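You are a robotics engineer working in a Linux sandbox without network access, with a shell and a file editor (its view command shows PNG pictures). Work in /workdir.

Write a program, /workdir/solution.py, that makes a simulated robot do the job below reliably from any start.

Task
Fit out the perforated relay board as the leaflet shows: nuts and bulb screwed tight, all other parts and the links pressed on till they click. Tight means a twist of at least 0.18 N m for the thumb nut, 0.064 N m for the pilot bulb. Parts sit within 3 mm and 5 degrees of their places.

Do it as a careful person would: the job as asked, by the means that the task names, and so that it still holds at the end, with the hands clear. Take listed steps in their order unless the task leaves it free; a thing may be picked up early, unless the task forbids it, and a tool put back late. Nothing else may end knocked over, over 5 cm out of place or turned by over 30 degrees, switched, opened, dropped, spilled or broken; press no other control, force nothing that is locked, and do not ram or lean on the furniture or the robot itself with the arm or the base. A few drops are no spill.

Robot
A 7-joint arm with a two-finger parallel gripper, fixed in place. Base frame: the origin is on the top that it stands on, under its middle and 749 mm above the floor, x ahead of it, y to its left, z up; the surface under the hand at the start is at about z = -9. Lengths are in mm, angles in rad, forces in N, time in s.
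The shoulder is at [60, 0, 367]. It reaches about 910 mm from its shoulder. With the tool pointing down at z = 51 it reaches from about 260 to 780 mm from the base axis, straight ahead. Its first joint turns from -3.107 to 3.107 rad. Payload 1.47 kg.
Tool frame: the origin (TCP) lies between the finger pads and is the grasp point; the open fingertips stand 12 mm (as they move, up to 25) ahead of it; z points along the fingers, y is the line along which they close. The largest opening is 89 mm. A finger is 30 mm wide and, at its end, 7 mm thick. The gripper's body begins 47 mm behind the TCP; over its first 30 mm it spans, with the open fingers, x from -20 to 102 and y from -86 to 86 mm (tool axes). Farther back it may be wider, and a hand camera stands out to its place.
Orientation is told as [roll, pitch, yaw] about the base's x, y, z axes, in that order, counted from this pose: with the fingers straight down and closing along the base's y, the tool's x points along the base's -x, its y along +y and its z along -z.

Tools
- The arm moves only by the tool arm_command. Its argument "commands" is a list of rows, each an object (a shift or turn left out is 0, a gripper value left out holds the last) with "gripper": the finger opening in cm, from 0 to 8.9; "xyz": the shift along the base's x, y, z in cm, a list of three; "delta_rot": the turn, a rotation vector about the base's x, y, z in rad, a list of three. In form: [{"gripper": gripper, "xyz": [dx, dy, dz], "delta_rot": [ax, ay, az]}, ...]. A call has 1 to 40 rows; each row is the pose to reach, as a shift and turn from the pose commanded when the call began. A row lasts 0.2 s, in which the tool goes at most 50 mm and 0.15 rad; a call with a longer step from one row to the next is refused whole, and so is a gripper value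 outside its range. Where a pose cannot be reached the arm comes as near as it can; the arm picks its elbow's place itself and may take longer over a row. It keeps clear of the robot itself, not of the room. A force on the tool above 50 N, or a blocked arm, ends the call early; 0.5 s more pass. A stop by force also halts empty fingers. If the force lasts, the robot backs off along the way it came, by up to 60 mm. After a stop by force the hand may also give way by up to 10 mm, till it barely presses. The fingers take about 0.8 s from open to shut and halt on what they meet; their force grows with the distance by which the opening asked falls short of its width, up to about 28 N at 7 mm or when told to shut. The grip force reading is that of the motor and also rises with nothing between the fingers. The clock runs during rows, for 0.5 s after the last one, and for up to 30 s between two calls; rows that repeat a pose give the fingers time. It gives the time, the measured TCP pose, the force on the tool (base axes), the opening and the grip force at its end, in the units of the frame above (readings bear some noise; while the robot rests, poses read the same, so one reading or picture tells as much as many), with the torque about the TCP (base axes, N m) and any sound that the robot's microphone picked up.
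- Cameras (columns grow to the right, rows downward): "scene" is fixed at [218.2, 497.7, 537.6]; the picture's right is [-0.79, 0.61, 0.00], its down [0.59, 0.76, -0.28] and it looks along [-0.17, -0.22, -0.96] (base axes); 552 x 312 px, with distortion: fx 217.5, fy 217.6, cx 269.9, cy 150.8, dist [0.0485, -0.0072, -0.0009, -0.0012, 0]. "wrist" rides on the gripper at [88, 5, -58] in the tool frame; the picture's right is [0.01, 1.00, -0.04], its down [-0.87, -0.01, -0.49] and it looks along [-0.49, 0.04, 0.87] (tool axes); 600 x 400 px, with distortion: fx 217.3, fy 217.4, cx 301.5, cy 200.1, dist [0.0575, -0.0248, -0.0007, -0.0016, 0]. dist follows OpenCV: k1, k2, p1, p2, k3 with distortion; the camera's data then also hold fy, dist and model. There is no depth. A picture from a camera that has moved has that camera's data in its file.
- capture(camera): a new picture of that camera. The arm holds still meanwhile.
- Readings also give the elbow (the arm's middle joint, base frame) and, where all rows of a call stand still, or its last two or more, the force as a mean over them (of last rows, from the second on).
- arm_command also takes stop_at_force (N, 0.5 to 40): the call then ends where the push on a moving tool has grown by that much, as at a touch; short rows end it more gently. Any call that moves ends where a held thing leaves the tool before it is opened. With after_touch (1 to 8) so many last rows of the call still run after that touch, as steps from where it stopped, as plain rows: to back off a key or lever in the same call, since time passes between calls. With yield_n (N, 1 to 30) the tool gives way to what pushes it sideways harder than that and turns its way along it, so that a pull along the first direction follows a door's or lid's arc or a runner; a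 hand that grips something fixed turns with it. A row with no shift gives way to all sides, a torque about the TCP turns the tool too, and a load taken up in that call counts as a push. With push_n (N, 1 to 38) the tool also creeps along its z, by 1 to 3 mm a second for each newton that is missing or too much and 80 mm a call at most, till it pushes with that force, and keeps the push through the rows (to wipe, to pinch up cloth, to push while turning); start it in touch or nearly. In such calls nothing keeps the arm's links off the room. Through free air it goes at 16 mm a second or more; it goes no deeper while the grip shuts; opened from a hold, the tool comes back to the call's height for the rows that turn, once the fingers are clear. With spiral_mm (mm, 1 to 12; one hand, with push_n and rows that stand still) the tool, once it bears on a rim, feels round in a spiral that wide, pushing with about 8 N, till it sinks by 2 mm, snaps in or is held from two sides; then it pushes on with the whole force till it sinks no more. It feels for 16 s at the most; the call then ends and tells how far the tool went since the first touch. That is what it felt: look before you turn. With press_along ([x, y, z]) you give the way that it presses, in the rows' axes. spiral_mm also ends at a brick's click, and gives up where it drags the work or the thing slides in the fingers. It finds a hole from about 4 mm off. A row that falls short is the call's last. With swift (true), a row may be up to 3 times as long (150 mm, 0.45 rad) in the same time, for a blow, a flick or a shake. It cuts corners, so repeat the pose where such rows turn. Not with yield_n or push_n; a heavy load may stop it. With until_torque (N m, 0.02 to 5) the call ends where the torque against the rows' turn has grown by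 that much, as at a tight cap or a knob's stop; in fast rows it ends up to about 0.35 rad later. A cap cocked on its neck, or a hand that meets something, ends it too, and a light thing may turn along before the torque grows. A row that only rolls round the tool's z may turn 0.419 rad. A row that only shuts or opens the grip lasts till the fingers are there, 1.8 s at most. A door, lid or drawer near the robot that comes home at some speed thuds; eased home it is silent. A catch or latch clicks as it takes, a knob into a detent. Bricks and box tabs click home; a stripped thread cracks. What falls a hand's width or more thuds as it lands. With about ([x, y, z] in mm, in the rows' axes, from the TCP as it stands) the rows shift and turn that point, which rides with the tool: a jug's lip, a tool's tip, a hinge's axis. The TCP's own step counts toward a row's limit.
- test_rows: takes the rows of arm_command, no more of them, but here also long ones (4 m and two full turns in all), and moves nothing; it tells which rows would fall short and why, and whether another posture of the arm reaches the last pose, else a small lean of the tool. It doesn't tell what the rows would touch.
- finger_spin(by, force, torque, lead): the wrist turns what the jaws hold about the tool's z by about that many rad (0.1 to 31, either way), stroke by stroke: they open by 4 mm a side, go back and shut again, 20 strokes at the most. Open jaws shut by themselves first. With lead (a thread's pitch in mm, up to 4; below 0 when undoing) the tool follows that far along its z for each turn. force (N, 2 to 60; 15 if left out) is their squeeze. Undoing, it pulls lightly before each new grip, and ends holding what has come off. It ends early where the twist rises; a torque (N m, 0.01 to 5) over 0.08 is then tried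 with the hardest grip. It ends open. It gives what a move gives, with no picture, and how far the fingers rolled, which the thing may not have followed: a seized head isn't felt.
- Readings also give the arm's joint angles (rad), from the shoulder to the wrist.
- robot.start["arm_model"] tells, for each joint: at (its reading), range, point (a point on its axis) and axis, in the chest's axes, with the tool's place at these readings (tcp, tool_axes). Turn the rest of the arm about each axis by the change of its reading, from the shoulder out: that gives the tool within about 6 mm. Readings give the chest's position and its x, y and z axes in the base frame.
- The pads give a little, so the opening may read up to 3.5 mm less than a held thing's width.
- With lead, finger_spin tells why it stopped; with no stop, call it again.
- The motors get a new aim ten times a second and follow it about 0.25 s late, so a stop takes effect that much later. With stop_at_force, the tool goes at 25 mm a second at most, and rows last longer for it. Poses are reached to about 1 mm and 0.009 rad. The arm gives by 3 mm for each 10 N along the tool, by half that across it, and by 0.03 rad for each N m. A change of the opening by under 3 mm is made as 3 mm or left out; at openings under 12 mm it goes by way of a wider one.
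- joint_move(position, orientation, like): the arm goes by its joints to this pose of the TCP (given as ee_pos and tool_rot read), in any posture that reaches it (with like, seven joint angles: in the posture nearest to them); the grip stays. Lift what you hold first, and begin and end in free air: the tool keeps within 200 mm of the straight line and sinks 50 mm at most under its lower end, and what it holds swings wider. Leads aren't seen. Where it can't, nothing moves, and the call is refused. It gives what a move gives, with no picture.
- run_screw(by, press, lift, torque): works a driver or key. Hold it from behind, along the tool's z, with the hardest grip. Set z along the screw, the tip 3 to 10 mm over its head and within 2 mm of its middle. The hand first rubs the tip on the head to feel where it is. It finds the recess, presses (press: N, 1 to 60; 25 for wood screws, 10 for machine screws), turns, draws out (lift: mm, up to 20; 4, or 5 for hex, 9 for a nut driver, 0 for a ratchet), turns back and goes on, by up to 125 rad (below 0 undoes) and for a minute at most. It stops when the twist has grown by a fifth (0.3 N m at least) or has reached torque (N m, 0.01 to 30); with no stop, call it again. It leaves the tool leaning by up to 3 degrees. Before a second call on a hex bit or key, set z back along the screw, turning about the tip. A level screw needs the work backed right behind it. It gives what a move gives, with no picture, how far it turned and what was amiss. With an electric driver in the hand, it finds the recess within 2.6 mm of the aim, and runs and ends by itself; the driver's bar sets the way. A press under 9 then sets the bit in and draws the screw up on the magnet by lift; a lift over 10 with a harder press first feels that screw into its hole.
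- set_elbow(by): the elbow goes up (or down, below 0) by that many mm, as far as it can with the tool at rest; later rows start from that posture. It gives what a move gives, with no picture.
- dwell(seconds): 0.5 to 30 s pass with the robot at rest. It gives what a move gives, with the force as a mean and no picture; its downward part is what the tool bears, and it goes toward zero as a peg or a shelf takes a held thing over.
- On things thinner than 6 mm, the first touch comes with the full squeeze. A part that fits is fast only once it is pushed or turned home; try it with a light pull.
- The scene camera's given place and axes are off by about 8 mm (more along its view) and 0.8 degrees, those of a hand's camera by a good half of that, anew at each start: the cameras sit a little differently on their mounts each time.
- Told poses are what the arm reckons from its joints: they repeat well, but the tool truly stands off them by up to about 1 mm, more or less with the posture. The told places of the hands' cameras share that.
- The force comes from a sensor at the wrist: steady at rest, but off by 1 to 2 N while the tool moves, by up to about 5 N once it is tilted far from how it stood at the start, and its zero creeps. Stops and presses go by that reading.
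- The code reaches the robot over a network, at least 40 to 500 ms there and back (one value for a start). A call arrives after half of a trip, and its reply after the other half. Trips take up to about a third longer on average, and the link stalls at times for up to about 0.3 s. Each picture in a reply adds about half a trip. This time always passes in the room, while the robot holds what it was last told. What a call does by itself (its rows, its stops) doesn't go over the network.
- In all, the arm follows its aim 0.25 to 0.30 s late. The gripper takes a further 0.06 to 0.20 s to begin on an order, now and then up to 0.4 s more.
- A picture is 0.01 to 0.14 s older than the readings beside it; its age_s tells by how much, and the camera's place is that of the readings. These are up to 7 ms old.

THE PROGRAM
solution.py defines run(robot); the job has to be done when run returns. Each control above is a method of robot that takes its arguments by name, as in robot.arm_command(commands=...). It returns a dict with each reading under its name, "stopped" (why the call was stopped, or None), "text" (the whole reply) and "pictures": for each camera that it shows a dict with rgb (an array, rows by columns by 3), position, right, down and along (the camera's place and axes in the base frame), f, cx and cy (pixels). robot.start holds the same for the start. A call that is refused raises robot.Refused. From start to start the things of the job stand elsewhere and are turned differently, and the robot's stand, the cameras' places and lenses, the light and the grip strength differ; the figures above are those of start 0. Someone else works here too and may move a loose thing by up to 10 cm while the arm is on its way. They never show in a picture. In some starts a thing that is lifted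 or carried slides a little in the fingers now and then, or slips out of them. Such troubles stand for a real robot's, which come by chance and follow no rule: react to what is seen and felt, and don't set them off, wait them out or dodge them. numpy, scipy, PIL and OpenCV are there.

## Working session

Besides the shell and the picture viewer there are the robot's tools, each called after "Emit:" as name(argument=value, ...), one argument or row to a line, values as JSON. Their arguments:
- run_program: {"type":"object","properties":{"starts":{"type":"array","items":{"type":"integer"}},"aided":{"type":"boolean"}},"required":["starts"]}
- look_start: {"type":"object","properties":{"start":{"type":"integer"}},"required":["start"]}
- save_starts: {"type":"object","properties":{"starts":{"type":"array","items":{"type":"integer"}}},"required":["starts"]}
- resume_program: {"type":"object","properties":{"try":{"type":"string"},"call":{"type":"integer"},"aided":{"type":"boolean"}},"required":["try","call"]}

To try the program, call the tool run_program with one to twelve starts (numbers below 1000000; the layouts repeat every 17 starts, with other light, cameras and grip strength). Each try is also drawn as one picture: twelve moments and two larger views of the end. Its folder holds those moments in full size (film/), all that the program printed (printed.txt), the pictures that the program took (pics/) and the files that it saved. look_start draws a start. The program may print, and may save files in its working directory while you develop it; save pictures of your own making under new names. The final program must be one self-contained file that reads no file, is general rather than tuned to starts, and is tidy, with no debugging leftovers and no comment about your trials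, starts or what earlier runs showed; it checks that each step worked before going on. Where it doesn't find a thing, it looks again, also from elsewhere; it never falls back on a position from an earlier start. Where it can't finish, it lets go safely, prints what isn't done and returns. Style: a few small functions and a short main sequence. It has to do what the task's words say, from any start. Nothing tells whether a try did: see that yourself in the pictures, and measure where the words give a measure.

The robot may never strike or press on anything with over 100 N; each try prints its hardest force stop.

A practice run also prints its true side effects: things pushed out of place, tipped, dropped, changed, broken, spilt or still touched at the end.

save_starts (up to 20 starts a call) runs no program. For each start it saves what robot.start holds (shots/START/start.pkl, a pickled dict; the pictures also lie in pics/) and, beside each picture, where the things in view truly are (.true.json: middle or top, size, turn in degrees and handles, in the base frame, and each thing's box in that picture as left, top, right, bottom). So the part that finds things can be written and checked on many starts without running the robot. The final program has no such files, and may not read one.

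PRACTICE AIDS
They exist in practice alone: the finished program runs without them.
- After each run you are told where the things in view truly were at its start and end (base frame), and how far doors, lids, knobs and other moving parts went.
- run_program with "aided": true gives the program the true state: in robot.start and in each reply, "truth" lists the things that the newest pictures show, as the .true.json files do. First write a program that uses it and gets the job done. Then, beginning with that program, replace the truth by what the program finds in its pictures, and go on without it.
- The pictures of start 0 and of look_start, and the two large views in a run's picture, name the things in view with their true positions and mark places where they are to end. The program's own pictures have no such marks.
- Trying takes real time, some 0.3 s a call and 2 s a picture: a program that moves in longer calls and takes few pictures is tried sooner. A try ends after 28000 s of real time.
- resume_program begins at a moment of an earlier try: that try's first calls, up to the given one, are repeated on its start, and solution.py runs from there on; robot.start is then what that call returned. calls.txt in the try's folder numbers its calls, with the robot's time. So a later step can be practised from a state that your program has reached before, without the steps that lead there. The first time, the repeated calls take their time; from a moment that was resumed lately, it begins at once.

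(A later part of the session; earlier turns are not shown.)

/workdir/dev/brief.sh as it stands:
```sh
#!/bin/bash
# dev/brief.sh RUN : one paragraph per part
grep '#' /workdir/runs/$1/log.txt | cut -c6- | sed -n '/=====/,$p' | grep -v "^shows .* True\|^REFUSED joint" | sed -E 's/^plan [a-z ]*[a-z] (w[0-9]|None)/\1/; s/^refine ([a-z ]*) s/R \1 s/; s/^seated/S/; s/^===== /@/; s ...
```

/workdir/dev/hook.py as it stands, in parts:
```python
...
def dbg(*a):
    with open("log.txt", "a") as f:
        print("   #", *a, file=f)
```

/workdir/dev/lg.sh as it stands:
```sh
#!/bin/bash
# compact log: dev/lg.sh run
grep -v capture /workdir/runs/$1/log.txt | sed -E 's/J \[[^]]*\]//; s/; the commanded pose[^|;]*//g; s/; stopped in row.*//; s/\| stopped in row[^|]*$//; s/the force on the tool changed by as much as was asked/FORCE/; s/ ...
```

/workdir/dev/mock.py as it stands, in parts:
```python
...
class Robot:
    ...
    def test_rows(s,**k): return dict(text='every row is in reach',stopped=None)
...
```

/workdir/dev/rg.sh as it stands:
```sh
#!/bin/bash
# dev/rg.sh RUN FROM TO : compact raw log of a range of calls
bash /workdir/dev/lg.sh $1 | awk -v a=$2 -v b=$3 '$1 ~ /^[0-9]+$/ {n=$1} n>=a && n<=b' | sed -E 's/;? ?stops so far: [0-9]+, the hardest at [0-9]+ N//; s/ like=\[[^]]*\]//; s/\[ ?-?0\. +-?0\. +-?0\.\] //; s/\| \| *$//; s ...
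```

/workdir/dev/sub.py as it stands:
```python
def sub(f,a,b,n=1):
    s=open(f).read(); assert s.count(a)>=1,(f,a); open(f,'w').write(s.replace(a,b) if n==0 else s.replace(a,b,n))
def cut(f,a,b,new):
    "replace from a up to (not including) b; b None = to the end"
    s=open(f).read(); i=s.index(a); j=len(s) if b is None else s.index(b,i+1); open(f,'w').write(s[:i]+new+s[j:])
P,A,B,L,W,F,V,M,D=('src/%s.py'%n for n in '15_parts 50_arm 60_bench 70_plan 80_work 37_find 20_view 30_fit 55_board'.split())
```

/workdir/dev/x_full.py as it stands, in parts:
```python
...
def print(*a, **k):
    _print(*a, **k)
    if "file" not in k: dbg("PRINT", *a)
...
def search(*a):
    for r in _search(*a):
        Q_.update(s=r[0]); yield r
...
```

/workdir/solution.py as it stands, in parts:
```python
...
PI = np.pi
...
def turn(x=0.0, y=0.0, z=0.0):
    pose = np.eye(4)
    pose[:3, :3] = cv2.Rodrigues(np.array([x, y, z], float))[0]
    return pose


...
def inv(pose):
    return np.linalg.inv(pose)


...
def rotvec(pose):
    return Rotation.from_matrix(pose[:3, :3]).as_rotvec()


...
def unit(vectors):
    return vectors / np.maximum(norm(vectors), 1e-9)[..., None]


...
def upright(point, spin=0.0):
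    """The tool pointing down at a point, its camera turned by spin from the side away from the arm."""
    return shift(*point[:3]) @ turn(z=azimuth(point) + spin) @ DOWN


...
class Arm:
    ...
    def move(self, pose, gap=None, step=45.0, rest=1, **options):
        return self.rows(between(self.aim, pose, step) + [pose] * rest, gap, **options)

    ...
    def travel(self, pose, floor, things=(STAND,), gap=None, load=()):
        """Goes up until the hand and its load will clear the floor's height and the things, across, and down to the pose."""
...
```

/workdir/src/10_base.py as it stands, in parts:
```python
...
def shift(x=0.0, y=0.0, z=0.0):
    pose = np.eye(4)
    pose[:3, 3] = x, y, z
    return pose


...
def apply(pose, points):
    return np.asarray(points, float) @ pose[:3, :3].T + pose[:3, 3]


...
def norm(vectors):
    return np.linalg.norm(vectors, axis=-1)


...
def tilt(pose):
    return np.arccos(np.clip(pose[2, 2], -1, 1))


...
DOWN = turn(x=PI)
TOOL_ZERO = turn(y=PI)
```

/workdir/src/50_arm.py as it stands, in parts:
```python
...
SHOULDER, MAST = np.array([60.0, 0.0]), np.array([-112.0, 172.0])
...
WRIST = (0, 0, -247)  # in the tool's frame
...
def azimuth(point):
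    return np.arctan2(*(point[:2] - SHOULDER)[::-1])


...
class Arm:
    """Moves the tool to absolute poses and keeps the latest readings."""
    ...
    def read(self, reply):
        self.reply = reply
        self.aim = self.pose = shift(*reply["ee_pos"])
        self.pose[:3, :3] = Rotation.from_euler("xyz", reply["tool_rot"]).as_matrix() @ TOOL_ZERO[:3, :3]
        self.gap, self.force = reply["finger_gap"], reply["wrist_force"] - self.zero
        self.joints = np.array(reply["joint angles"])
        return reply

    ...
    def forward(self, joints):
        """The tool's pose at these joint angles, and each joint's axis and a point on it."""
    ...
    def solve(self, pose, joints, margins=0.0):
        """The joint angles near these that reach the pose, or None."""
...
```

View /workdir/runs/019_start52/film.png

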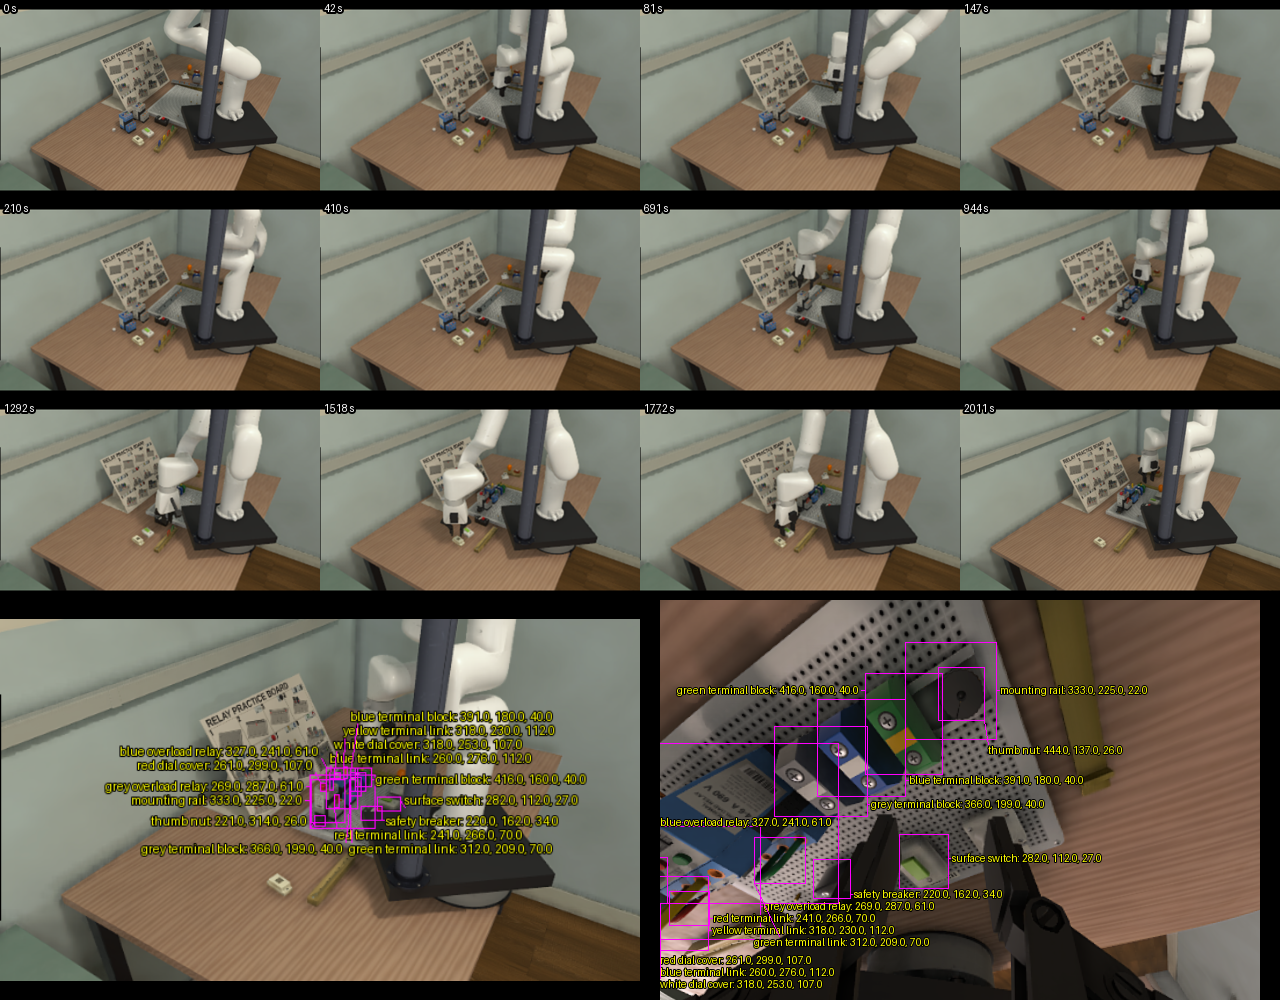

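```bash
cd /workdir && cat dev/mock.py | head -16 | cut -c1-220; cat > tmp/u2.py <<'E'
import pickle,os,numpy as np,sys,glob,re
exec(open('dev/mock.py').read().split("os.makedirs")[0])
exec(''.join(open(f).read() for f in sorted(glob.glob('src/*.py'))))
arm=Arm(Robot(0)); np.set_printoptions(precision=2,suppress=True,linewidth=200)
def P(l):
    m=re.search(r'-> \[([^]]*)\] \[([^]]*)\].* J \[([^]]*)\]',l); a=[np.array(x.split(),float) for x in m.groups()]
    p=shift(*a[0]); p[:3,:3]=Rotation.from_euler('xyz',a[1]).as_matrix()@TOOL_ZERO[:3,:3]; return p,a[2]
R=[]
for f in sorted(glob.glob('runs/01[89]_*/log.txt')):
    L=[l for l in open(f) if ' -> ' in l or 'REFUSED' in l]
    for i,l in enumerate(L[1:-1],1):
        if 'REFUSED' in l: R.append((0,f[14:16],P(L[i-1]),P(L[i+1])))
        elif 'joint_m' in l: R.append((1,f[14:16],P(L[i-1]),P(l)))
pickle.dump(R,open('tmp/jm.pkl','wb'))
def feat(pj):
    p,j=pj; w=apply(p,WRIST); q=arm.solve(p,j); q=j if q is None else q; pts=arm.forward(q)[2]
    return 'r%.0f z%.0f az%.1f t%.2f w%.0f J1-4 %s'%(norm(w[:2]-SHOULDER),p[2,3],azimuth(w),tilt(p@DOWN),norm(pts[4,:2]-SHOULDER),j[:4])
bad=[r for r in R if not r[0]]
for r in bad[::4]: print(r[1],feat(r[2]),'=>',feat(r[3]))
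# accepted ends: least wrist radius per height
for z in range(40,340,30):
    print(z,[ (round(min(x)),round(max(x)),len(x)) if x else None for ok in (1,0) for x in [[norm(apply(r[3][0],WRIST)[:2]-SHOULDER) for r in R if r[0]==ok and z<=r[3][0][2,3]<z+30]]])
E
python3 tmp/u2.py
```

```text
import pickle,sys,os,runpy,json,numpy as np
from scipy.spatial.transform import Rotation as Rot
class Robot:
    class Refused(Exception): pass
    def __init__(s,n):
        s.start=pickle.load(open(f'/workdir/shots/{n}/start.pkl','rb'))
        s.start['truth']=json.load(open(f'/workdir/shots/{n}/pics/000_scene.true.json'))['things']; s.r=dict(s.start)
    def arm_command(s,commands,**k):
        assert 1<=len(commands)<=40
        p=np.zeros(3);w=Rot.identity()
        for c in commands:
            q=np.array(c.get('xyz',[0,0,0]))*10;v=Rot.from_rotvec(c.get('delta_rot',[0,0,0]))
            assert np.linalg.norm(q-p)<=50 and (v*w.inv()).magnitude()<=.42,(q,p); p,w=q,v
            if 'gripper' in c: s.r['finger_gap']=c['gripper']*10
        json.dumps([commands,k])
        s.r['ee_pos']=np.round(s.r['ee_pos']+p,1).tolist(); s.r['tool_rot']=np.round((w*Rot.from_euler('xyz',s.r['tool_rot'])).as_euler('xyz'),3).tolist()
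34 r278 z140 az1.8 t0.38 w229 J1-4 [ 1.7  0.  -0.1  2.8] => r232 z126 az1.8 t0.35 w168 J1-4 [ 1.8 -0.   0.1  3. ]
41 r205 z146 az-0.7 t0.00 w141 J1-4 [-0.2 -0.7 -0.8  3.1] => r214 z157 az-1.4 t0.04 w159 J1-4 [-0.7 -0.9 -1.   3.1]
46 r211 z97 az-0.8 t0.00 w136 J1-4 [-0.9 -0.2  0.2  3.1] => r207 z97 az-0.4 t0.00 w135 J1-4 [-0.7 -0.2  0.4  3.1]
46 r215 z129 az-0.9 t0.00 w142 J1-4 [-1.1 -0.4  0.4  3.1] => r199 z128 az-0.8 t0.00 w145 J1-4 [-0.1 -0.7 -1.1  3.1]
53 r342 z168 az0.2 t0.70 w289 J1-4 [ 1.9  0.6 -1.6  2.6] => r250 z290 az0.1 t0.10 w212 J1-4 [ 2.   1.4 -2.3  2.7]
55 r307 z175 az-0.1 t0.00 w231 J1-4 [-0.1 -0.3  0.   2.8] => r206 z149 az0.7 t0.00 w133 J1-4 [ 0.5 -0.6  0.4  3.2]
55 r220 z109 az-0.0 t0.00 w144 J1-4 [-0.  -0.3 -0.   3.1] => r208 z109 az-0.1 t0.00 w136 J1-4 [ 0.2 -0.3 -0.4  3.1]
55 r209 z108 az0.3 t0.11 w135 J1-4 [ 0.2 -0.4  0.3  3.2] => r208 z107 az0.3 t0.01 w134 J1-4 [ 0.4 -0.3 -0.1  3.2]
56 r299 z149 az-0.0 t0.28 w230 J1-4 [-0.8 -0.1  0.6  2.8] => r233 z127 az0.5 t0.34 w244 J1-4 [-0.6  0.   0.8  2.8]
57 r223 z145 az0.1 t0.00 w147 J1-4 [ 0.1 -0.5  0.   3.1] => r205 z160 az0.3 t0.00 w129 J1-4 [ 0.2 -0.7  0.1  3.2]
57 r263 z165 az0.2 t0.05 w190 J1-4 [-0.1 -0.4  0.4  3. ] => r206 z145 az0.8 t0.00 w133 J1-4 [ 0.6 -0.6  0.4  3.2]
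57 r220 z86 az0.5 t0.00 w144 J1-4 [ 0.5 -0.1  0.   3.1] => r208 z100 az0.4 t0.00 w135 J1-4 [ 0.6 -0.2 -0.4  3.2]
57 r205 z145 az0.3 t0.00 w132 J1-4 [ 0.1 -0.6  0.3  3.2] => r209 z84 az0.2 t0.00 w138 J1-4 [-0.2 -0.1  0.5  3.1]
57 r220 z92 az-0.6 t0.00 w144 J1-4 [-0.7 -0.1  0.1  3.1] => r209 z92 az-0.5 t0.00 w137 J1-4 [-0.8 -0.2  0.4  3.1]
57 r215 z98 az-0.6 t0.00 w139 J1-4 [-0.5 -0.2 -0.1  3.1] => r209 z91 az-0.5 t0.00 w133 J1-4 [-0.6 -0.2  0.1  3.2]
57 r227 z126 az-0.5 t0.02 w157 J1-4 [-0.9 -0.4  0.5  3.1] => r201 z117 az-0.7 t0.00 w151 J1-4 [ 0.  -0.7 -1.2  3.1]
59 r326 z170 az-0.1 t0.00 w250 J1-4 [-0.  -0.2 -0.1  2.7] => r205 z142 az0.5 t0.00 w132 J1-4 [ 0.3 -0.6  0.4  3.2]
59 r353 z170 az-0.3 t0.00 w277 J1-4 [-0.2 -0.1 -0.1  2.7] => r204 z143 az0.4 t0.00 w132 J1-4 [ 0.1 -0.6  0.4  3.2]
59 r201 z89 az0.6 t0.10 w132 J1-4 [ 0.4 -0.2  0.4  3.2] => r201 z79 az0.6 t0.10 w130 J1-4 [ 0.4 -0.1  0.4  3.2]
59 r208 z99 az0.7 t0.00 w136 J1-4 [ 0.4 -0.2  0.4  3.1] => r206 z95 az0.6 t0.10 w133 J1-4 [ 0.5 -0.2  0.2  3.2]
60 r203 z78 az0.1 t0.00 w129 J1-4 [-0.1 -0.1  0.3  3.2] => r210 z88 az0.0 t0.00 w136 J1-4 [-0.2 -0.1  0.3  3.1]
61 r285 z165 az-0.0 t0.09 w211 J1-4 [-0.2 -0.3  0.3  2.9] => r204 z149 az0.6 t0.00 w132 J1-4 [ 0.3 -0.6  0.4  3.2]
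61 r224 z149 az-0.1 t0.00 w148 J1-4 [-0.1 -0.5  0.   3.1] => r209 z107 az-0.0 t0.00 w134 J1-4 [ 0.1 -0.3 -0.2  3.2]
61 r224 z148 az-0.4 t0.00 w148 J1-4 [-0.4 -0.5  0.   3.1] => r209 z106 az-0.2 t0.00 w134 J1-4 [-0.1 -0.3 -0.2  3.2]
61 r219 z92 az-0.4 t0.00 w144 J1-4 [-0.3 -0.1 -0.1  3.1] => r208 z91 az-0.4 t0.00 w138 J1-4 [-0.1 -0.2 -0.5  3.1]
64 r307 z173 az-0.3 t0.00 w231 J1-4 [-0.3 -0.2 -0.   2.8] => r204 z144 az0.4 t0.00 w132 J1-4 [ 0.2 -0.6  0.4  3.2]
64 r274 z180 az-0.6 t0.34 w227 J1-4 [-1.3 -0.3  0.9  2.8] => r231 z230 az-0.6 t0.00 w171 J1-4 [-1.3 -1.   0.8  2.9]
64 r221 z95 az-0.8 t0.02 w149 J1-4 [-1.1 -0.2  0.4  3.1] => r199 z92 az-0.8 t0.00 w153 J1-4 [ 0.1 -0.4 -1.3  3.1]
64 r220 z108 az-0.1 t0.00 w144 J1-4 [-0.1 -0.3  0.   3.1] => r208 z92 az-0.0 t0.00 w136 J1-4 [-0.3 -0.2  0.4  3.1]
66 r232 z130 az0.6 t0.32 w169 J1-4 [ 0.3 -0.1  0.6  3. ] => r210 z144 az0.1 t0.03 w134 J1-4 [ 0.1 -0.5 -0.1  3.2]
40 [(199, 711, 326), None]
70 [(200, 717, 1077), (199, 212, 37)]
100 [(200, 712, 995), (199, 233, 39)]
130 [(199, 688, 1187), (204, 232, 29)]
160 [(200, 629, 483), (204, 205, 4)]
190 [(254, 623, 36), (225, 225, 3)]
220 [(324, 471, 8), (231, 231, 1)]
250 [(449, 468, 3), None]
280 [None, (249, 251, 4)]
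310 [(282, 285, 2), None]
```

```bash
cd /workdir && cat > dev/x_map.py <<'E'
def run(robot):
    arm = Arm(robot); out = []
    arm.move(shift(z=max(0, 350 - arm.pose[2, 3])) @ arm.pose, 27)
    arm.travel(upright(np.array([400., 100, 330])), 250)
    arm.travel(upright(np.array([400., 100, 160])), 100)
    def test(poses):
        s = arm.aim
        return robot.test_rows(commands=[{"xyz": ((p - s)[:3, 3] / 10).tolist(), "delta_rot": rotvec(p @ inv(s)).tolist()} for p in poses])
    def tool(x, y, z, h): return shift(x, y, z) @ turn(z=h) @ DOWN
    r = test([tool(300, 215, 30, 0), tool(166, 215, 30, 0), tool(120, 215, 30, 0), tool(300, 215, 30, 0), tool(166, 215, 30, .9)])
    print({k: v for k, v in r.items()})
    r = test([tool(300, 0, 30, 0), tool(200, 0, 30, 0)])
    print(r["text"])
E
cat src/*.py dev/hook.py dev/x_map.py > solution.py
```

```text
(no output)
```

Emit:
run_program(
  starts=[52],
  aided=true,
)

```text
start 52: the program ran to its end; ended at 12 s after 9 calls; force stops 0; side effects: none; picture: runs/020_start52/film.png
truly, at the start (base frame, mm): mounting rail middle [484.0, 52.0, 14.0], turned 64.0 degrees; thumb nut middle [349.0, -111.0, 8.0], turned 5.0 degrees; thumb nut middle [495.0, -118.0, 8.0], turned -62.0 degrees; grey overload relay middle [199.0, 419.0, 43.0], turned -38.0 degrees; blue terminal link middle [-33.0, 344.0, 27.0], turned -39.0 degrees; red terminal link middle [29.0, 294.0, 27.0], turned -39.0 degrees; blue overload relay middle [128.0, 486.0, 43.0], turned -50.0 degrees; white dial cover middle [117.0, 549.0, 4.0], turned -26.0 degrees; yellow terminal link middle [-2.0, 319.0, 27.0], turned -39.0 degrees; green terminal link middle [61.0, 269.0, 27.0], turned -39.0 degrees; grey terminal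 block middle [540.0, 29.0, 22.0], turned -26.0 degrees; blue terminal block middle [578.0, 23.0, 22.0], turned -20.0 degrees; green terminal block middle [625.0, -93.0, 22.0], turned -21.0 degrees; safety breaker middle [148.0, 310.0, 17.0], turned -41.0 degrees; surface switch middle [72.0, 388.0, 10.0], turned -57.0 degrees; fuse base middle [21.0, 438.0, 9.0], turned -52.0 degrees
truly, at the end (base frame, mm): mounting rail middle [484.0, 52.0, 14.0], turned 64.0 degrees; thumb nut middle [349.0, -111.0, 8.0], turned 5.0 degrees; thumb nut middle [495.0, -118.0, 8.0], turned -62.0 degrees; grey overload relay middle [199.0, 419.0, 43.0], turned -38.0 degrees; red dial cover middle [206.0, 506.0, 4.0], turned -70.0 degrees; blue terminal link middle [-33.0, 344.0, 27.0], turned -39.0 degrees; red terminal link middle [29.0, 294.0, 27.0], turned -39.0 degrees; blue overload relay middle [128.0, 486.0, 43.0], turned -50.0 degrees; white dial cover middle [117.0, 549.0, 4.0], turned -26.0 degrees; yellow terminal link middle [-2.0, 319.0, 27.0], turned -39.0 degrees; green terminal link middle [61.0, 269.0, 27.0], turned -39.0 degrees; grey terminal block middle [540.0, 29.0, 22.0], turned -26.0 degrees; blue terminal block middle [578.0, 23.0, 22.0], turned -20.0 degrees; green terminal block middle [625.0, -93.0, 22.0], turned -21.0 degrees; safety breaker middle [148.0, 310.0, 17.0], turned -41.0 degrees; surface switch middle [72.0, 388.0, 10.0], turned -57.0 degrees
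 meet the robot's body; short by 43.0 mm and 0.0 rad; no clear posture reaches the last pose from here; it does with the tool turned by [-0.262, -0.035, 0.0] rad about the base axes)", 'truth': [{'name': 'mounting rail', 'centre': [484.0, 52.0, 14.0], 'size': [316.0, 37.0, 14.0], 'yaw': 64.0, 'tilt': 5, 'foot_top_z': [-2.0, 29.0]}, {'name': 'thumb nut', 'centre': [349.0, -111.0, 8.0], 'size': [26.0, 26.0, 19.0], 'yaw': 5.0, 'tilt': 0, 'foot_top_z': [-2.0, 17.0]}, {'name': 'thumb nut', 'centre': [495.0, -118.0, 8.0], 'size': [26.0, 26.0, 19.0], 'yaw': -62.0, 'tilt': 0, 'foot_top_z': [-2.0, 17.0]}, {'name': 'grey overload relay', 'centre': [199.0, 419.0, 43.0], 'size': [48.0, 80.0, 90.0], 'yaw': -38.0, 'tilt': 0, 'foot_top_z': [-2.0, 88.0]}, {'name': 'blue terminal link', 'centre': [-33.0, 344.0, 27.0], 'size': [15.0, 4.0, 39.0], 'yaw': -39.0, 'tilt': 0, 'foot_top_z': [8.0, 46.0]}, {'name': 'red terminal link', 'centre': [29.0, 294.0, 27.0], 'size': [21.0, 4.0, 39.0], 'yaw': -39.0, 'tilt': 0, 'foot_top_z': [8.0, 46.0]}, {'name': 'blue overload relay', 'centre': [128.0, 486.0, 43.0], 'size': [48.0, 80.0, 90.0], 'yaw': -50.0, 'tilt': 0, 'foot_top_z': [-2.0, 88.0]}, {'name': 'white dial cover', 'centre': [117.0, 549.0, 4.0], 'size': [17.0, 16.0, 12.0], 'yaw': -26.0, 'tilt': 0, 'foot_top_z': [-2.0, 10.0]}, {'name': 'yellow terminal link', 'centre': [-2.0, 319.0, 27.0], 'size': [15.0, 4.0, 39.0], 'yaw': -39.0, 'tilt': 0, 'foot_top_z': [8.0, 46.0]}, {'name': 'green terminal link', 'centre': [61.0, 269.0, 27.0], 'size': [21.0, 4.0, 39.0], 'yaw': -39.0, 'tilt': 0, 'foot_top_z': [8.0, 46.0]}, {'name': 'grey terminal block', 'centre': [540.0, 29.0, 22.0], 'size': [16.0, 51.0, 47.0], 'yaw': -26.0, 'tilt': 0, 'foot_top_z': [-2.0, 45.0]}, {'name': 'blue terminal block', 'centre': [578.0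, 23.0, 22.0], 'size': [16.0, 51.0, 47.0], 'yaw': -20.0, 'tilt': 0, 'foot_top_z': [-2.0, 45.0]}, {'name': 'green terminal block', 'centre': [625.0, -93.0, 22.0], 'size': [16.0, 51.0, 47.0], 'yaw': -21.0, 'tilt': 0, 'foot_top_z': [-2.0, 45.0]}, {'name': 'safety breaker', 'centre': [148.0, 310.0, 17.0], 'size': [35.0, 70.0, 37.0], 'yaw': -41.0, 'tilt': 0, 'foot_top_z': [-2.0, 35.0]}, {'name': 'surface switch', 'centre': [72.0, 388.0, 10.0], 'size': [37.0, 55.0, 23.0], 'yaw': -57.0, 'tilt': 0, 'foot_top_z': [-2.0, 22.0]}, {'name': 'fuse base', 'centre': [21.0, 438.0, 9.0], 'size': [27.0, 59.0, 22.0], 'yaw': -52.0, 'tilt': 0, 'foot_top_z': [-2.0, 20.0]}], 'pictures': {}}
every row is in reach
```

```bash
cd /workdir && sed -E "s/'truth.*//" runs/020_start52/printed.txt | cut -c1-1500
```

```text
{'stopped': None, 'text': "would fall short: row 3, 5 (row 3: the arm would meet the robot's body; short by 43.0 mm and 0.0 rad; no clear posture reaches the last pose from here; it does with the tool turned by [-0.262, -0.035, 0.0] rad about the base axes)", 'would fall short': "row 3, 5 (row 3: the arm would meet the robot's body; short by 43.0 mm and 0.0 rad; no clear posture reaches the last pose from here; it does with the tool turned by [-0.262, -0.035, 0.0] rad about the base axes)", 
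every row is in reach
```

```bash
cd /workdir && python3 - <<'E'
exec(open('dev/sub.py').read())
cut('dev/x_map.py',"    r = test([tool(300, 215",None,'''    def edge(a, b):
        t = test([shift(z=max(0, 160 - a[2, 3])) @ a, a, b])["text"]
        m = re.search(r"\\(row (\\d): ([^;]*); short by ([0-9.]+)", t)
        if not m: return "free"
        if m[1] != "3" or "body" not in m[2]: return "?"
        way = unit((a - b)[:3, 3]); return "%.0f" % ((b[:3, 3] + float(m[3]) * way) @ abs(way))
    for gap in (27, 60):
        arm.move(arm.aim, gap, rest=3)
        for z in (125, 110, 95, 80, 70, 60, 50, 40, 30, 20, 10, 0, -20):
            dbg("g", gap, "z", z, *[edge(tool(50, 380, z, h), tool(50, 215, z, h)) for h in PI / 2 + np.radians([90, 60, 30, 0, -30, -60, -90, -120, -150, -170])])
    arm.move(arm.aim, 27, rest=3)
    for z in (100, 60, 30):
        dbg("front z", z, *[edge(tool(350, y, z, 0), tool(100, y, z, 0)) for y in (280, 260, 240, 200, 150, -130, -150, -170, -190)])
        dbg("right z", z, *[edge(tool(x, -350, z, -PI / 2), tool(x, -100, z, -PI / 2)) for x in (200, 180, 160, 130, 60)])
    dbg("top", *[edge(tool(x, y, 200, 1.2), tool(x, y, 50, 1.2)) for x, y in ((130, 210), (100, 215))])
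''')
E
cat src/*.py dev/hook.py dev/x_map.py > solution.py
```

```text
(no output)
```

Emit:
run_program(
  starts=[52],
  aided=true,
)

```text
start 52: the program ran to its end; ended at 71 s after 314 calls; force stops 0; side effects: none; picture: runs/021_start52/film.png
truly, at the start (base frame, mm): mounting rail middle [484.0, 52.0, 14.0], turned 64.0 degrees; thumb nut middle [349.0, -111.0, 8.0], turned 5.0 degrees; thumb nut middle [495.0, -118.0, 8.0], turned -62.0 degrees; grey overload relay middle [199.0, 419.0, 43.0], turned -38.0 degrees; blue terminal link middle [-33.0, 344.0, 27.0], turned -39.0 degrees; red terminal link middle [29.0, 294.0, 27.0], turned -39.0 degrees; blue overload relay middle [128.0, 486.0, 43.0], turned -50.0 degrees; white dial cover middle [117.0, 549.0, 4.0], turned -26.0 degrees; yellow terminal link middle [-2.0, 319.0, 27.0], turned -39.0 degrees; green terminal link middle [61.0, 269.0, 27.0], turned -39.0 degrees; grey terminal block middle [540.0, 29.0, 22.0], turned -26.0 degrees; blue terminal block middle [578.0, 23.0, 22.0], turned -20.0 degrees; green terminal block middle [625.0, -93.0, 22.0], turned -21.0 degrees; safety breaker middle [148.0, 310.0, 17.0], turned -41.0 degrees; surface switch middle [72.0, 388.0, 10.0], turned -57.0 degrees; fuse base middle [21.0, 438.0, 9.0], turned -52.0 degrees
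truly, at the end (base frame, mm): mounting rail middle [484.0, 52.0, 14.0], turned 64.0 degrees; thumb nut middle [349.0, -111.0, 8.0], turned 5.0 degrees; thumb nut middle [495.0, -118.0, 8.0], turned -62.0 degrees; grey overload relay middle [199.0, 419.0, 43.0], turned -38.0 degrees; red dial cover middle [206.0, 506.0, 4.0], turned -70.0 degrees; blue terminal link middle [-33.0, 344.0, 27.0], turned -39.0 degrees; red terminal link middle [29.0, 294.0, 27.0], turned -39.0 degrees; blue overload relay middle [128.0, 486.0, 43.0], turned -50.0 degrees; white dial cover middle [117.0, 549.0, 4.0], turned -26.0 degrees; yellow terminal link middle [-2.0, 319.0, 27.0], turned -39.0 degrees; green terminal link middle [61.0, 269.0, 27.0], turned -39.0 degrees; grey terminal block middle [540.0, 29.0, 22.0], turned -26.0 degrees; blue terminal block middle [578.0, 23.0, 22.0], turned -20.0 degrees; green terminal block middle [625.0, -93.0, 22.0], turned -21.0 degrees; safety breaker middle [148.0, 310.0, 17.0], turned -41.0 degrees; surface switch middle [72.0, 388.0, 10.0], turned -57.0 degrees
```

```bash
cd /workdir && grep '#' runs/021_start52/log.txt
```

```text
   # g 27 z 125 238 242 241 233 241 242 241 246 254 236
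   # g 27 z 110 245 245 241 233 241 246 245 246 254 236
   # g 27 z 95 245 246 241 233 241 246 250 245 243 236
   # g 27 z 80 251 251 245 233 245 251 252 251 245 236
   # g 27 z 70 264 260 246 233 246 260 264 260 246 236
   # g 27 z 60 281 274 254 233 254 274 281 274 254 236
   # g 27 z 50 282 277 255 237 255 277 282 277 261 252
   # g 27 z 40 282 277 256 240 256 277 282 277 261 252
   # g 27 z 30 282 277 256 241 256 277 282 277 309 317
   # g 27 z 20 281 274 273 272 273 274 281 281 314 323
   # g 27 z 10 276 270 273 273 273 271 276 281 317 326
   # g 27 z 0 270 268 273 273 273 268 270 281 317 326
   # g 27 z -20 267 267 273 273 273 267 268 280 314 323
   # g 60 z 125 250 252 245 229 226 252 249 252 254 234
   # g 60 z 110 261 259 249 233 249 259 261 259 254 238
   # g 60 z 95 261 260 250 233 250 260 261 263 249 238
   # g 60 z 80 264 264 251 233 252 264 264 263 251 238
   # g 60 z 70 274 269 252 233 252 270 274 270 252 239
   # g 60 z 60 283 278 255 233 256 278 283 277 255 240
   # g 60 z 50 294 286 260 237 260 286 294 286 261 252
   # g 60 z 40 295 287 261 240 261 287 295 287 261 252
   # g 60 z 30 295 287 261 241 261 287 295 287 309 317
   # g 60 z 20 295 287 273 272 273 287 295 287 314 323
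   # g 60 z 10 294 286 273 273 273 286 294 286 317 326
   # g 60 z 0 283 277 273 273 273 277 283 281 317 326
   # g 60 z -20 267 267 273 273 273 267 268 280 314 323
   # front z 100 free free 150 155 169 186 158 free free
   # right z 100 free -150 -150 ? -192
   # front z 60 free 148 153 155 155 156 154 163 145
   # right z 60 -141 -156 -145 -147 -147
   # front z 30 145 158 163 163 163 163 166 159 145
   # right z 30 -138 -158 -170 -155 -155
   # top 130 130
```

```bash
cd /workdir
bash dev/rg.sh 019_start56 882 922 215 | grep -v "^88[5-9]\|^89[0-2]\|joint_m\|^90[0-9]\|^91[0-2]"; for n in 52 54 55 56 57 60 61 64 65 66; do echo $n $(grep FINAL runs/019_start$n/log.txt | sed -E 's/.*FINAL//; s/\.0([ )])/\1/g; s/-0 /0 /g' | python3 -c "
import sys,re
o=[]
for n,v in re.findall(r'(\w+)(\([^)]*\)|-)',sys.stdin.read()):
    if v=='-': o.append(n+'-'); continue
    a=list(map(float,v[1:-1].split()))
    if sum(x*x for x in a[:3])>1.7**2 or abs(a[3])>2 or a[4]>1: o.append(n+v)
print(*o)"); done
```

```text
882 n5 [ 0. 0. -11.] saf=5 -> [203.5 -406.8 106.5] [0.0 0.209 1.522] F [0.1 1.1 -0.2] [-0.18 0.01 -0.01] g 28.9 28.1 
883 n32 [ 0. 0. -31.1] saf=4 -> [203.7 -406.6 85.0] [0.0 0.211 1.522] F [-0.6 1.2 2.2] [-0.21 0.02 0.0] g 28.9 27.1 | row 25: FORCE| heard: pop 
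 # EVENT pop 883
 # t 6.5 (0.0 -0.1) o1
884 n5 [-0. 0. -2.] -> [203.9 -407.0 84.9] [0.002 0.209 1.522] F [-1.5 3.5 7.7] [-0.12 0.06 0.01] g 28.9 27.8 
893 n5 [-0.8 1.2 -1.3] [ 0.01 0. -0. ] -> [203.9 -406.4 82.7] [-0.005 0.213 1.525] F [-1.7 4.0 34.3] [-0.29 0.09 -0.03] g 28.3 28.2 
894 n4 [-0.4 0.4 -1.3] -> [203.8 -406.4 82.7] [-0.005 0.213 1.525] F [-1.7 2.8 35.6] [-0.19 0.07 -0.02] g 28.3 28.2 
895 n3 [-0.3 0.2 -0.8] -> [203.9 -406.5 81.9] [-0.002 0.209 1.518] F [-1.4 3.0 35.4] [-0.24 0.09 -0.07] g 28.3 27.7 
896 n3 [-0.4 0.3 -0.9] -> [203.8 -406.5 81.7] [-0.003 0.211 1.52] F [-0.4 2.6 36.7] [-0.22 0.0 -0.03] g 28.3 28.2 
897 n10 [ 4.4 -9.6 17.6] [-0.03 -0.02 -0. ] -> [203.9 -406.6 81.7] [0.0 0.209 1.522] F [-0.9 2.6 5.5] [-0.08 0.05 -0.02] g 28.3 28.3 
898 n2 [-0.2 0.3 1.1] -> [203.9 -406.6 81.7] [0.0 0.209 1.522] F [-0.9 2.0 3.3] [-0.15 -0.02 -0.01] g 28.3 27.5 
 # p37/4 3.2 (0.0 0.1) o1
 # slide -2.4 (-0.2 -0.2 -1.8 0.0 0.0)
 # spin 12 the twist at t
 # PRESS_ON lampholder
 # plan lampholder w37 lean 6 6 o3 s7.0
913 n13 [ 0. 0. -13.] saf=4 -> [203.2 -412.6 47.6] [0.0 -0.1 1.52] F [-0.1 1.2 0.5] [-0.14 0.0 -0.03] g 36.9 0.1 | row 10: FORCE
 # t o1
914 n5 [ 0.3 0.5 -2. ] -> [204.0 -412.2 47.8] [0.002 -0.103 1.527] F [-0.4 0.9 3.9] [-0.22 -0.01 -0.02] g 36.9 0.5 
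915 n5 [-0.4 0.1 -2. ] -> [203.7 -412.5 47.4] [-0.007 -0.101 1.529] F [-0.9 2.9 8.4] [-0.26 0.06 -0.05] g 37.2 0.4 
916 n5 [-0.2 0.7 -2. ] -> [203.6 -412.7 46.8] [-0.002 -0.103 1.52] F [-0.8 2.8 10.8] [-0.29 0.1 -0.03] g 37.2 1.0 
917 n5 [-0.1 0.9 -2. ] -> [203.5 -412.6 46.6] [-0.003 -0.099 1.52] F [-0.7 3.6 14.7] [-0.33 0.18 -0.01] g 37.7 1.8 
918 n5 [-0. 0.9 -2. ] -> [204.2 -412.8 46.5] [0.003 -0.101 1.525] F [-0.7 3.9 19.2] [-0.35 0.2 -0.08] g 38.0 2.9 
919 n6 [-0.6 1.2 -2. ] -> [203.5 -413.4 47.5] [0.002 -0.101 1.524] F [-0.5 2.3 4.7] [-0.24 0.03 -0.01] g 37.7 0.0 | row 6: the force on the tool passed its limit at 50 N | 
 # EVENT passed its limit at 50 919
920 n2 [ 0. -0. -0.2] -> [203.6 -413.0 47.7] [-0.004 -0.1 1.523] F [0.7 1.2 1.9] [-0.24 0.03 -0.02] g 37.2 0.0 
 # p19/3 o1
921 n6 [-0.2 -3.7 35. ] -> [203.4 -416.3 82.1] [-0.004 -0.102 1.522] F [0.3 1.1 -0.2] [-0.18 0.06 -0.01] g 37.7 0.0 
 # PRESS_ON switch
 # plan switch w21 lean 0 0 o0 s7.0
922 n2 [ 0. 0. 56.3] -> [203.4 -416.7 137.5] [-0.004 -0.102 1.522] F [0.0 1.3 0.1] [-0.19 0.03 -0.02] g 37.7 0.1 
52 fusbas(-256.7 78.8 -17.2 -11.5 0) bul- fuscar(509.2 141.8 -18.3 -0.5 0)
54 bul-
55 lam- bul-
56 grelin(-1.5 0.9 -0.2 0.2 0)
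57 redcov(1.5 1.4 -0.8 0 0) bre(-160.9 47.6 -16.2 10.8 0) lam- bul- fuscar(1.4 0.2 -0.3 1.8 2)
60 lam- bul- fuscar-
61 yellin(0.1 0 0.1 -2.3 0)
64 lam- bul-
65 grelin(-1.1 -0.2 -1.4 -0.6 0) fusbas- lam- bul- fuscar-
66 blublo(193.6 -0.9 -32.4 85.5 90) whicov(1.3 -0.1 -1.2 0 0) lam- bul- fuscar-
```

```bash
cd /workdir && S='s/S [a-z ]* q[-0-9.]+ \([^)]*\) (\([^)]*\)|-);//g; s/ lean//g'; for n in 55 56 57 61 65; do echo "== $n"; bash dev/brief.sh 019_start$n | sed -E "$S" | grep -E "not in the fing|slide (-[3-9]|[3-9])" | cut -c1-330; done; grep -B2 "PRINT.*not in the fing" runs/019_start{55,57,61}/log.txt | grep arm_com | sed -E 's/.*log.txt-//; s/ \[[^]]*\] g([0-9-])/ g\1/; s/mean force.*//' | cut -c1-230; bash dev/rg.sh 019_start55 748 756 200;  bash dev/rg.sh 019_start55 762 764 200
```

```text
== 55
blue link call 485;R blue link s0.95 q0.81 d0.5 (0.3 0.1 -0.8 1.5 0);w15 0 1 o0 s7.0;t 6.1 (-0.2 0.5) o1;slide -3.2 (-0.1 0 -0.9 0.8 1);p11/4 -1.4 (-0.1 -0.2) o0;PRINT blue link: it is not seen in its place;
green link call 616;R green link s0.95 q0.83 d1.8 (0.6 0 -1.1 -0.5 0);w20 1 0 o8 s7.0;EVENT left the tool 642;PRINT green link: it is not in the fingers as it should be;
lampholder call 806;R lampholder s0.84 q0.85 d1.1 (0.6 0.1 -0.2 -0.2 0);w25 0 0 o0 s7.0;t 7.3 (0.3 -0.1) o1;slide 5.3 (0.6 0.2 6.1 0.1 0);p21/3 2.7 (0.2 0.1) o0;
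== 56
lampholder call 793;R lampholder s0.88 q0.85 d1 (-0.7 -0.2 -0.4 0 0);w27 0 0 o0 s7.0;t 8 (0.5 -0.2) o1;slide 0 (-0.8 0 0.5 0.1 0);t 2.1 (0.3 0.2) o1;p26/5 -5 (0.7 0.4) o1;slide -5.2 (0.4 0.1 -6.5 0.3 0);PRESS_ON lampholder;w37 0 0 o0 s7.0;t o1;EVENT left the tool 847;p24/3 o0;
== 57
blue link call 497;R blue link s1.02 q0.82 d1 (-0.4 0.2 -0.5 0.3 0);w4 0 1 o0 s7.0;EVENT left the tool 518;PRINT blue link: it is not in the fingers as it should be;
== 61
rail call 63;R rail s0.70 q0.67 d0.7 (0 1.5 -0.6 0 0);w37 2 0 o0 s7.0;PRINT rail: it is not in the fingers as it should be;
rail call 83;R rail s0.70 q0.71 d0.5 (-0.5 1.6 -0.6 0.4 0);w37 2 0 o0 s7.0;PRINT rail: it is not in the fingers as it should be;
rail call 104;R rail s0.70 q0.71 d0.6 (-0.1 1.4 -0.7 0.2 0);w37 2 0 o0 s7.0;PRINT rail: it is not in the fingers as it should be;
== 65
blue relay call 263;R blue relay s0.58 q0.51 d1.1 (-0.9 -0.6 -0.3 0.5 0);w43 0 0 o0 s7.0;t 11.4 (0 0.6) o1;slide 5 (-1 -0.6 5.8 0.4 2);p26/3 4 (-0.4 0.8) o0;
green block call 379;R green block s0.68 q0.75 d1.3 (-0.6 -0.2 0 -0.3 0);w46 0 0 o0 s7.0;t 6.9 (0 -0.1) o1;slide 4.7 (-1.8 0.1 6.2 0.1 0);p20/5 5.4 (0.1 -0.1) o0;
643 1965 1339.4 arm_com n2 [-0.3 0.2 25. ] g-1 -> [183.7 183.3 102.9] [0.01 0.011 -2.957] F [-0.2 0.7 -0.1] [-0.08 -0.02 0.03] g 0.0 23.3 J [1.0 -0.2 -0.0 3.1 -0.1 0.2 0.9] |  | 
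519 1835 1162.3 arm_com n2 [ 0. -0. 25.] g-1 -> [237.4 124.4 98.1] [-0.002 0.001 -1.698] F [-0.1 0.2 -0.3] [-0.02 -0.03 0.01] g 0.0 22.8 J [0.6 -0.2 0.1 3.1 0.1 0.2 -0.9] |  | 
79 855 172.6 arm_com n7 [ 0. -0.6 -14.8] g-1 stop_at_force=5 -> [343.8 -510.9 42.1] [0.041 -0.002 -3.07] F [0.4 0.3 0.3] [-0.06 0.06 0.01] g 50.7 0.1 J [-1.0 0.8 -0.0 1.8 -0.0 0.5 -1.1] |  | 
80 856 174.4 arm_com n1 [0. 0. 0.] g0.0 -> [343.9 -511.1 42.7] [0.042 -0.002 -3.07] F [0.7 0.1 1.9] [-0.06 0.05 0.01] g 6.3 27.9 J [-1.0 0.8 -0.0 1.8 -0.0 0.5 -1.1] |  | 
100 890 213.4 arm_com n7 [ 0. -0.5 -14.8] g-1 stop_at_force=5 -> [343.3 -511.5 42.8] [0.038 0.0 -3.075] F [0.3 0.1 0.2] [-0.01 0.05 0.01] g 50.7 0.0 J [-1.1 0.8 -0.0 1.8 -0.0 0.5 -1.1] |  | 
101 891 215.2 arm_com n1 [0. 0. 0.] g0.0 -> [343.7 -511.4 43.4] [0.038 0.0 -3.075] F [0.1 0.5 2.9] [-0.01 0.08 0.02] g 6.3 26.7 J [-1.1 0.8 -0.0 1.8 -0.0 0.5 -1.1] |  | 
121 925 255.2 arm_com n7 [ 0.1 -0.6 -14.8] g-1 stop_at_force=5 -> [343.8 -511.8 42.0] [0.038 0.001 -3.077] F [0.2 0.0 0.4] [0.01 0.03 0.02] g 50.7 0.0 J [-1.1 0.8 -0.0 1.8 -0.0 0.5 -1.1] |  | 
122 926 257.0 arm_com n1 [0. 0. 0.] g0.0 -> [344.0 -512.3 43.0] [0.038 0.001 -3.077] F [0.7 -0.3 2.4] [-0.02 0.05 0.0] g 6.3 27.9 J [-1.1 0.8 -0.0 1.8 -0.0 0.5 -1.1] |  | 
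748 n5 [ 0. 0. -11.] saf=5 -> [235.3 -7.8 70.2] [-0.002 -0.105 -2.971] F [-0.5 0.4 -0.6] [-0.04 -0.06 0.05] g 33.2 28.1 
749 n21 [ 0. 0. -20.] saf=4 -> [235.6 -7.5 54.7] [-0.002 -0.103 -2.971] F [-1.0 0.2 3.3] [0.01 -0.09 0.05] g 33.2 28.6 | row 19: FORCE
 # t 1.9 (-0.2 0.2) o1
750 n5 [-0.2 -0.2 -2. ] -> [235.9 -7.7 54.5] [-0.004 -0.099 -2.971] F [-2.4 0.9 16.3] [0.04 -0.11 0.07] g 33.2 28.0 
751 n5 [-0.7 0.1 -2. ] -> [235.8 -7.7 53.7] [-0.002 -0.101 -2.971] F [-1.8 0.0 17.7] [-0.02 -0.11 -0.13] g 33.2 27.5 | | heard: snap
752 n3 [1.4 0.2 2.3] -> [235.8 -7.7 53.7] [-0.002 -0.101 -2.972] F [-2.5 -1.0 16.3] [-0.06 0.03 0.07] g 33.2 27.9 
753 n4 [-0.4 -0.3 4.5] -> [235.5 -8.1 57.3] [-0.003 -0.101 -2.972] F [-0.7 0.1 -0.6] [0.0 -0.1 0.04] g 33.2 27.9 | | heard: pop
 # EVENT pop 753
 # p18/2 4.5 (0.4 -0.0) o1
 # slide 0.0 (-0.4 0.4 1.1 0.3 0.0)
755 n1 [-0. -0. -0.] g3.81 -> [235.6 -8.1 57.3] [-0.004 -0.101 -2.971] F [-0.8 0.2 0.2] [-0.01 -0.11 0.05] g 38.0 0.1 
756 n6 [ 3.6 0.5 36.1] -> [238.6 -7.5 93.4] [-0.002 -0.101 -2.971] F [-0.8 0.2 0.1] [-0.01 -0.11 0.04] g 38.4 0.0 
 # PRESS_ON breaker
 # plan breaker w20 lean 6 6 o8 s4.5
762 n5 [-0.7 0.2 -2. ] -> [237.1 -7.5 66.7] [-0.002 -0.106 -2.972] F [-7.8 -2.0 28.8] [-0.06 -0.26 0.02] g 20.8 1.6 | | heard: snap
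763 n2 [ 1.9 0. -0.3] -> [238.2 -7.1 67.0] [0.0 -0.105 -2.972] F [-0.7 -0.4 1.6] [-0.04 -0.14 0.04] g 16.0 0.1 | row 2: the force on the tool passed its limit at 68 N | 
 # EVENT passed its limit at 68 763
 # p29/7 o0
764 n4 [ 2.3 0.4 22.6] -> [239.5 -7.2 89.2] [-0.005 -0.11 -2.974] F [-0.6 0.4 0.0] [-0.04 -0.09 0.05] g 20.0 0.1 
```

```bash
cd /workdir && for a in "53 84 89" "53 461 464" "66 330 335"; do set -- $a; bash dev/rg.sh 019_start$1 $2 $3 230 | sed -E 's/ F \[[^]]*\] \[[^]]*\]//'; echo; done; k=$(grep "EVENT left the tool\|EVENT thud" runs/019_start66/log.txt | sed -n 2,5p | awk '{print $NF}' | tr '\n' ' '); echo $k;  bash dev/brief.sh 019_start53 | grep "^rail" | cut -c1-500; bash dev/brief.sh 019_start66 | grep "^break" | cut -c1-400
```

```text
84 n1 [-0. -0. -0.] g0.0 -> [345.9 -314.3 29.0] [0.037 -0.002 3.035] g 35.7 28.1 
85 n3 [ 0. 0. 20.] -> [344.9 -314.7 49.2] [0.037 -0.003 3.035] g 35.7 28.7 
86 n2 [ 0.1 0.9 25. ] -> [345.1 -312.9 73.7] [0.037 -0.002 3.035] g 35.7 28.1 
87 n2 [ 0. 0. 53.9] -> [345.0 -312.6 127.8] [0.035 -0.004 3.035] g 35.7 27.4 
88 joint_m [357.62 -95.68 127.55] [-0. 0. 1.6] -> [371.0 -167.6 130.4] [0.002 0.014 2.112] g 0.0 20.4 | the held thing left the tool| heard: thud ; stopped: the held thing left the tool
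 # EVENT thud 88
 # PRINT rail: the arm did not get there (the held thing left the tool
89 n1 [ 0. -0. -0.] g0.0 -> [371.2 -168.3 130.4] [0.002 0.014 2.113] g 0.0 20.0 

461 n2 [ 0. -0. 57.1] -> [348.4 40.8 128.2] [0.003 0.0 -3.119] g 25.1 27.1 
462 joint_m [ 356.38 -177.53 131.89] [0. 0. 2.57] -> [356.1 -176.7 132.4] [0.007 0.002 2.569] g 25.1 28.0 
463 joint_m [ 197.3 -372.56 129.64] [ 0. -0. 1.98] -> [197.6 -371.2 129.8] [0.0 -0.002 1.976] g 0.0 21.9 | the held thing left the tool| heard: thud ; stopped: the held thing left the tool
 # EVENT thud 463
 # PRINT left nut: the arm did not get there (the held thing left the tool
 # PRINT Not done: left nut
464 n1 [-0. -0. -0.] g0.0 -> [197.7 -371.3 129.8] [0.0 -0.002 1.976] g 0.0 22.7 | row 1: the held thing left the tool| 
 # EVENT left the tool 464

330 n1 [0. 0. 0.] g0.0 -> [292.7 -97.1 34.3] [-0.004 -0.002 1.438] g 48.1 27.3 
331 n3 [ 0. 0. 20.] -> [292.1 -96.8 53.7] [-0.004 -0.002 1.438] g 48.1 27.8 
332 n2 [-0. 0. 25.] -> [292.5 -96.2 79.1] [-0.003 -0.002 1.436] g 48.1 27.5 
333 n1 [ 0. 0. 44.6] -> [292.8 -97.2 123.6] [-0.005 -0.002 1.438] g 48.1 27.8 
334 joint_m [371.51 171.74 123.85] [ 0. 0. -1.7] -> [376.2 77.1 126.4] [0.0 0.001 -2.641] g 5.7 2.0 | the held thing left the tool| heard: thud ; stopped: the held thing left the tool
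 # EVENT thud 334
 # PRINT blue block: the arm did not get there (the held thing left the tool
335 n1 [ 0. 0. -0.] g0.0 -> [375.8 73.9 126.4] [0.002 0.002 -2.655] g 0.0 22.0 

971
rail call 68;R rail s0.25 q0.68 d0.6 (-0.9 0 0.5 0.2 0);w36 lean 2 0 o0 s7.0;EVENT thud 88;PRINT rail: the arm did not get there (the held thing left the tool; the commanded pose is now the measured one);
rail call 90;R rail s0.25 q0.00 d3.9 (-5.6 7.5 8.3 -45.5 0);R rail s0.35 q0.34 d2.9 (-51.2 -34.2 1.8 1 0);w36 lean 2 0 o0 s4.5;t 3.8 (-0.4 0.4) o0;S rail q0.18 (inf inf inf) (-62.7 0.3 10 0.3 4);PRINT rail: it is not seen in its place;
rail call 146;R rail s0.35 q0.19 d1.5 (-61.6 0 10.4 -0.6 4);R rail s0.19 q-0.15 d3.4 (95.8 15.8 17.3 -160.7 4);R rail s0.27 q0.08 d4 (123.2 4.4 14.2 -136.6 4);R rail s0.27 q-0.13 d5.4 (124.1 -0.2 16.1 -140 4);PRINT rail: it is not to be found;
rail call 227;R rail s0.27 q-0.11 d2.5 (123.5 -1.3 18 -141 4);R rail s0.27 q-0.15 d5.1 (124.5 5.4 17.5 -130 4);R rail s0.27 q0.08 d4.9 (124.1 5.8 13.9 -137.6 4);R rail s0.27 q0.07 d5.3 (123.9 1.3 16.2 -140.4 4);PRINT rail: it is not to be found;PRINT Not done: rail;
breaker call 953;R breaker s0.86 q0.74 d1.6 (1 -0.5 -1.1 0.4 0);w33 lean 0 0 o4 s7.0;EVENT left the tool 971;PRINT breaker: the arm did not get there (the held thing left the tool; the commanded pose is now the measured one);
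breaker call 973;R breaker s0.82 q0.71 d0.3 (0.6 0 -0.9 0.2 0);w66 lean 0 0 o0 s7.0;t 1.7 (-0.6 -0.1) o1;p23/4 0.3 (-0.8 -0.7) o0;S breaker q0.70 (-0.3 -0.2 0.2) (0.7 -0.6 -0.6 -0.1 0);
```

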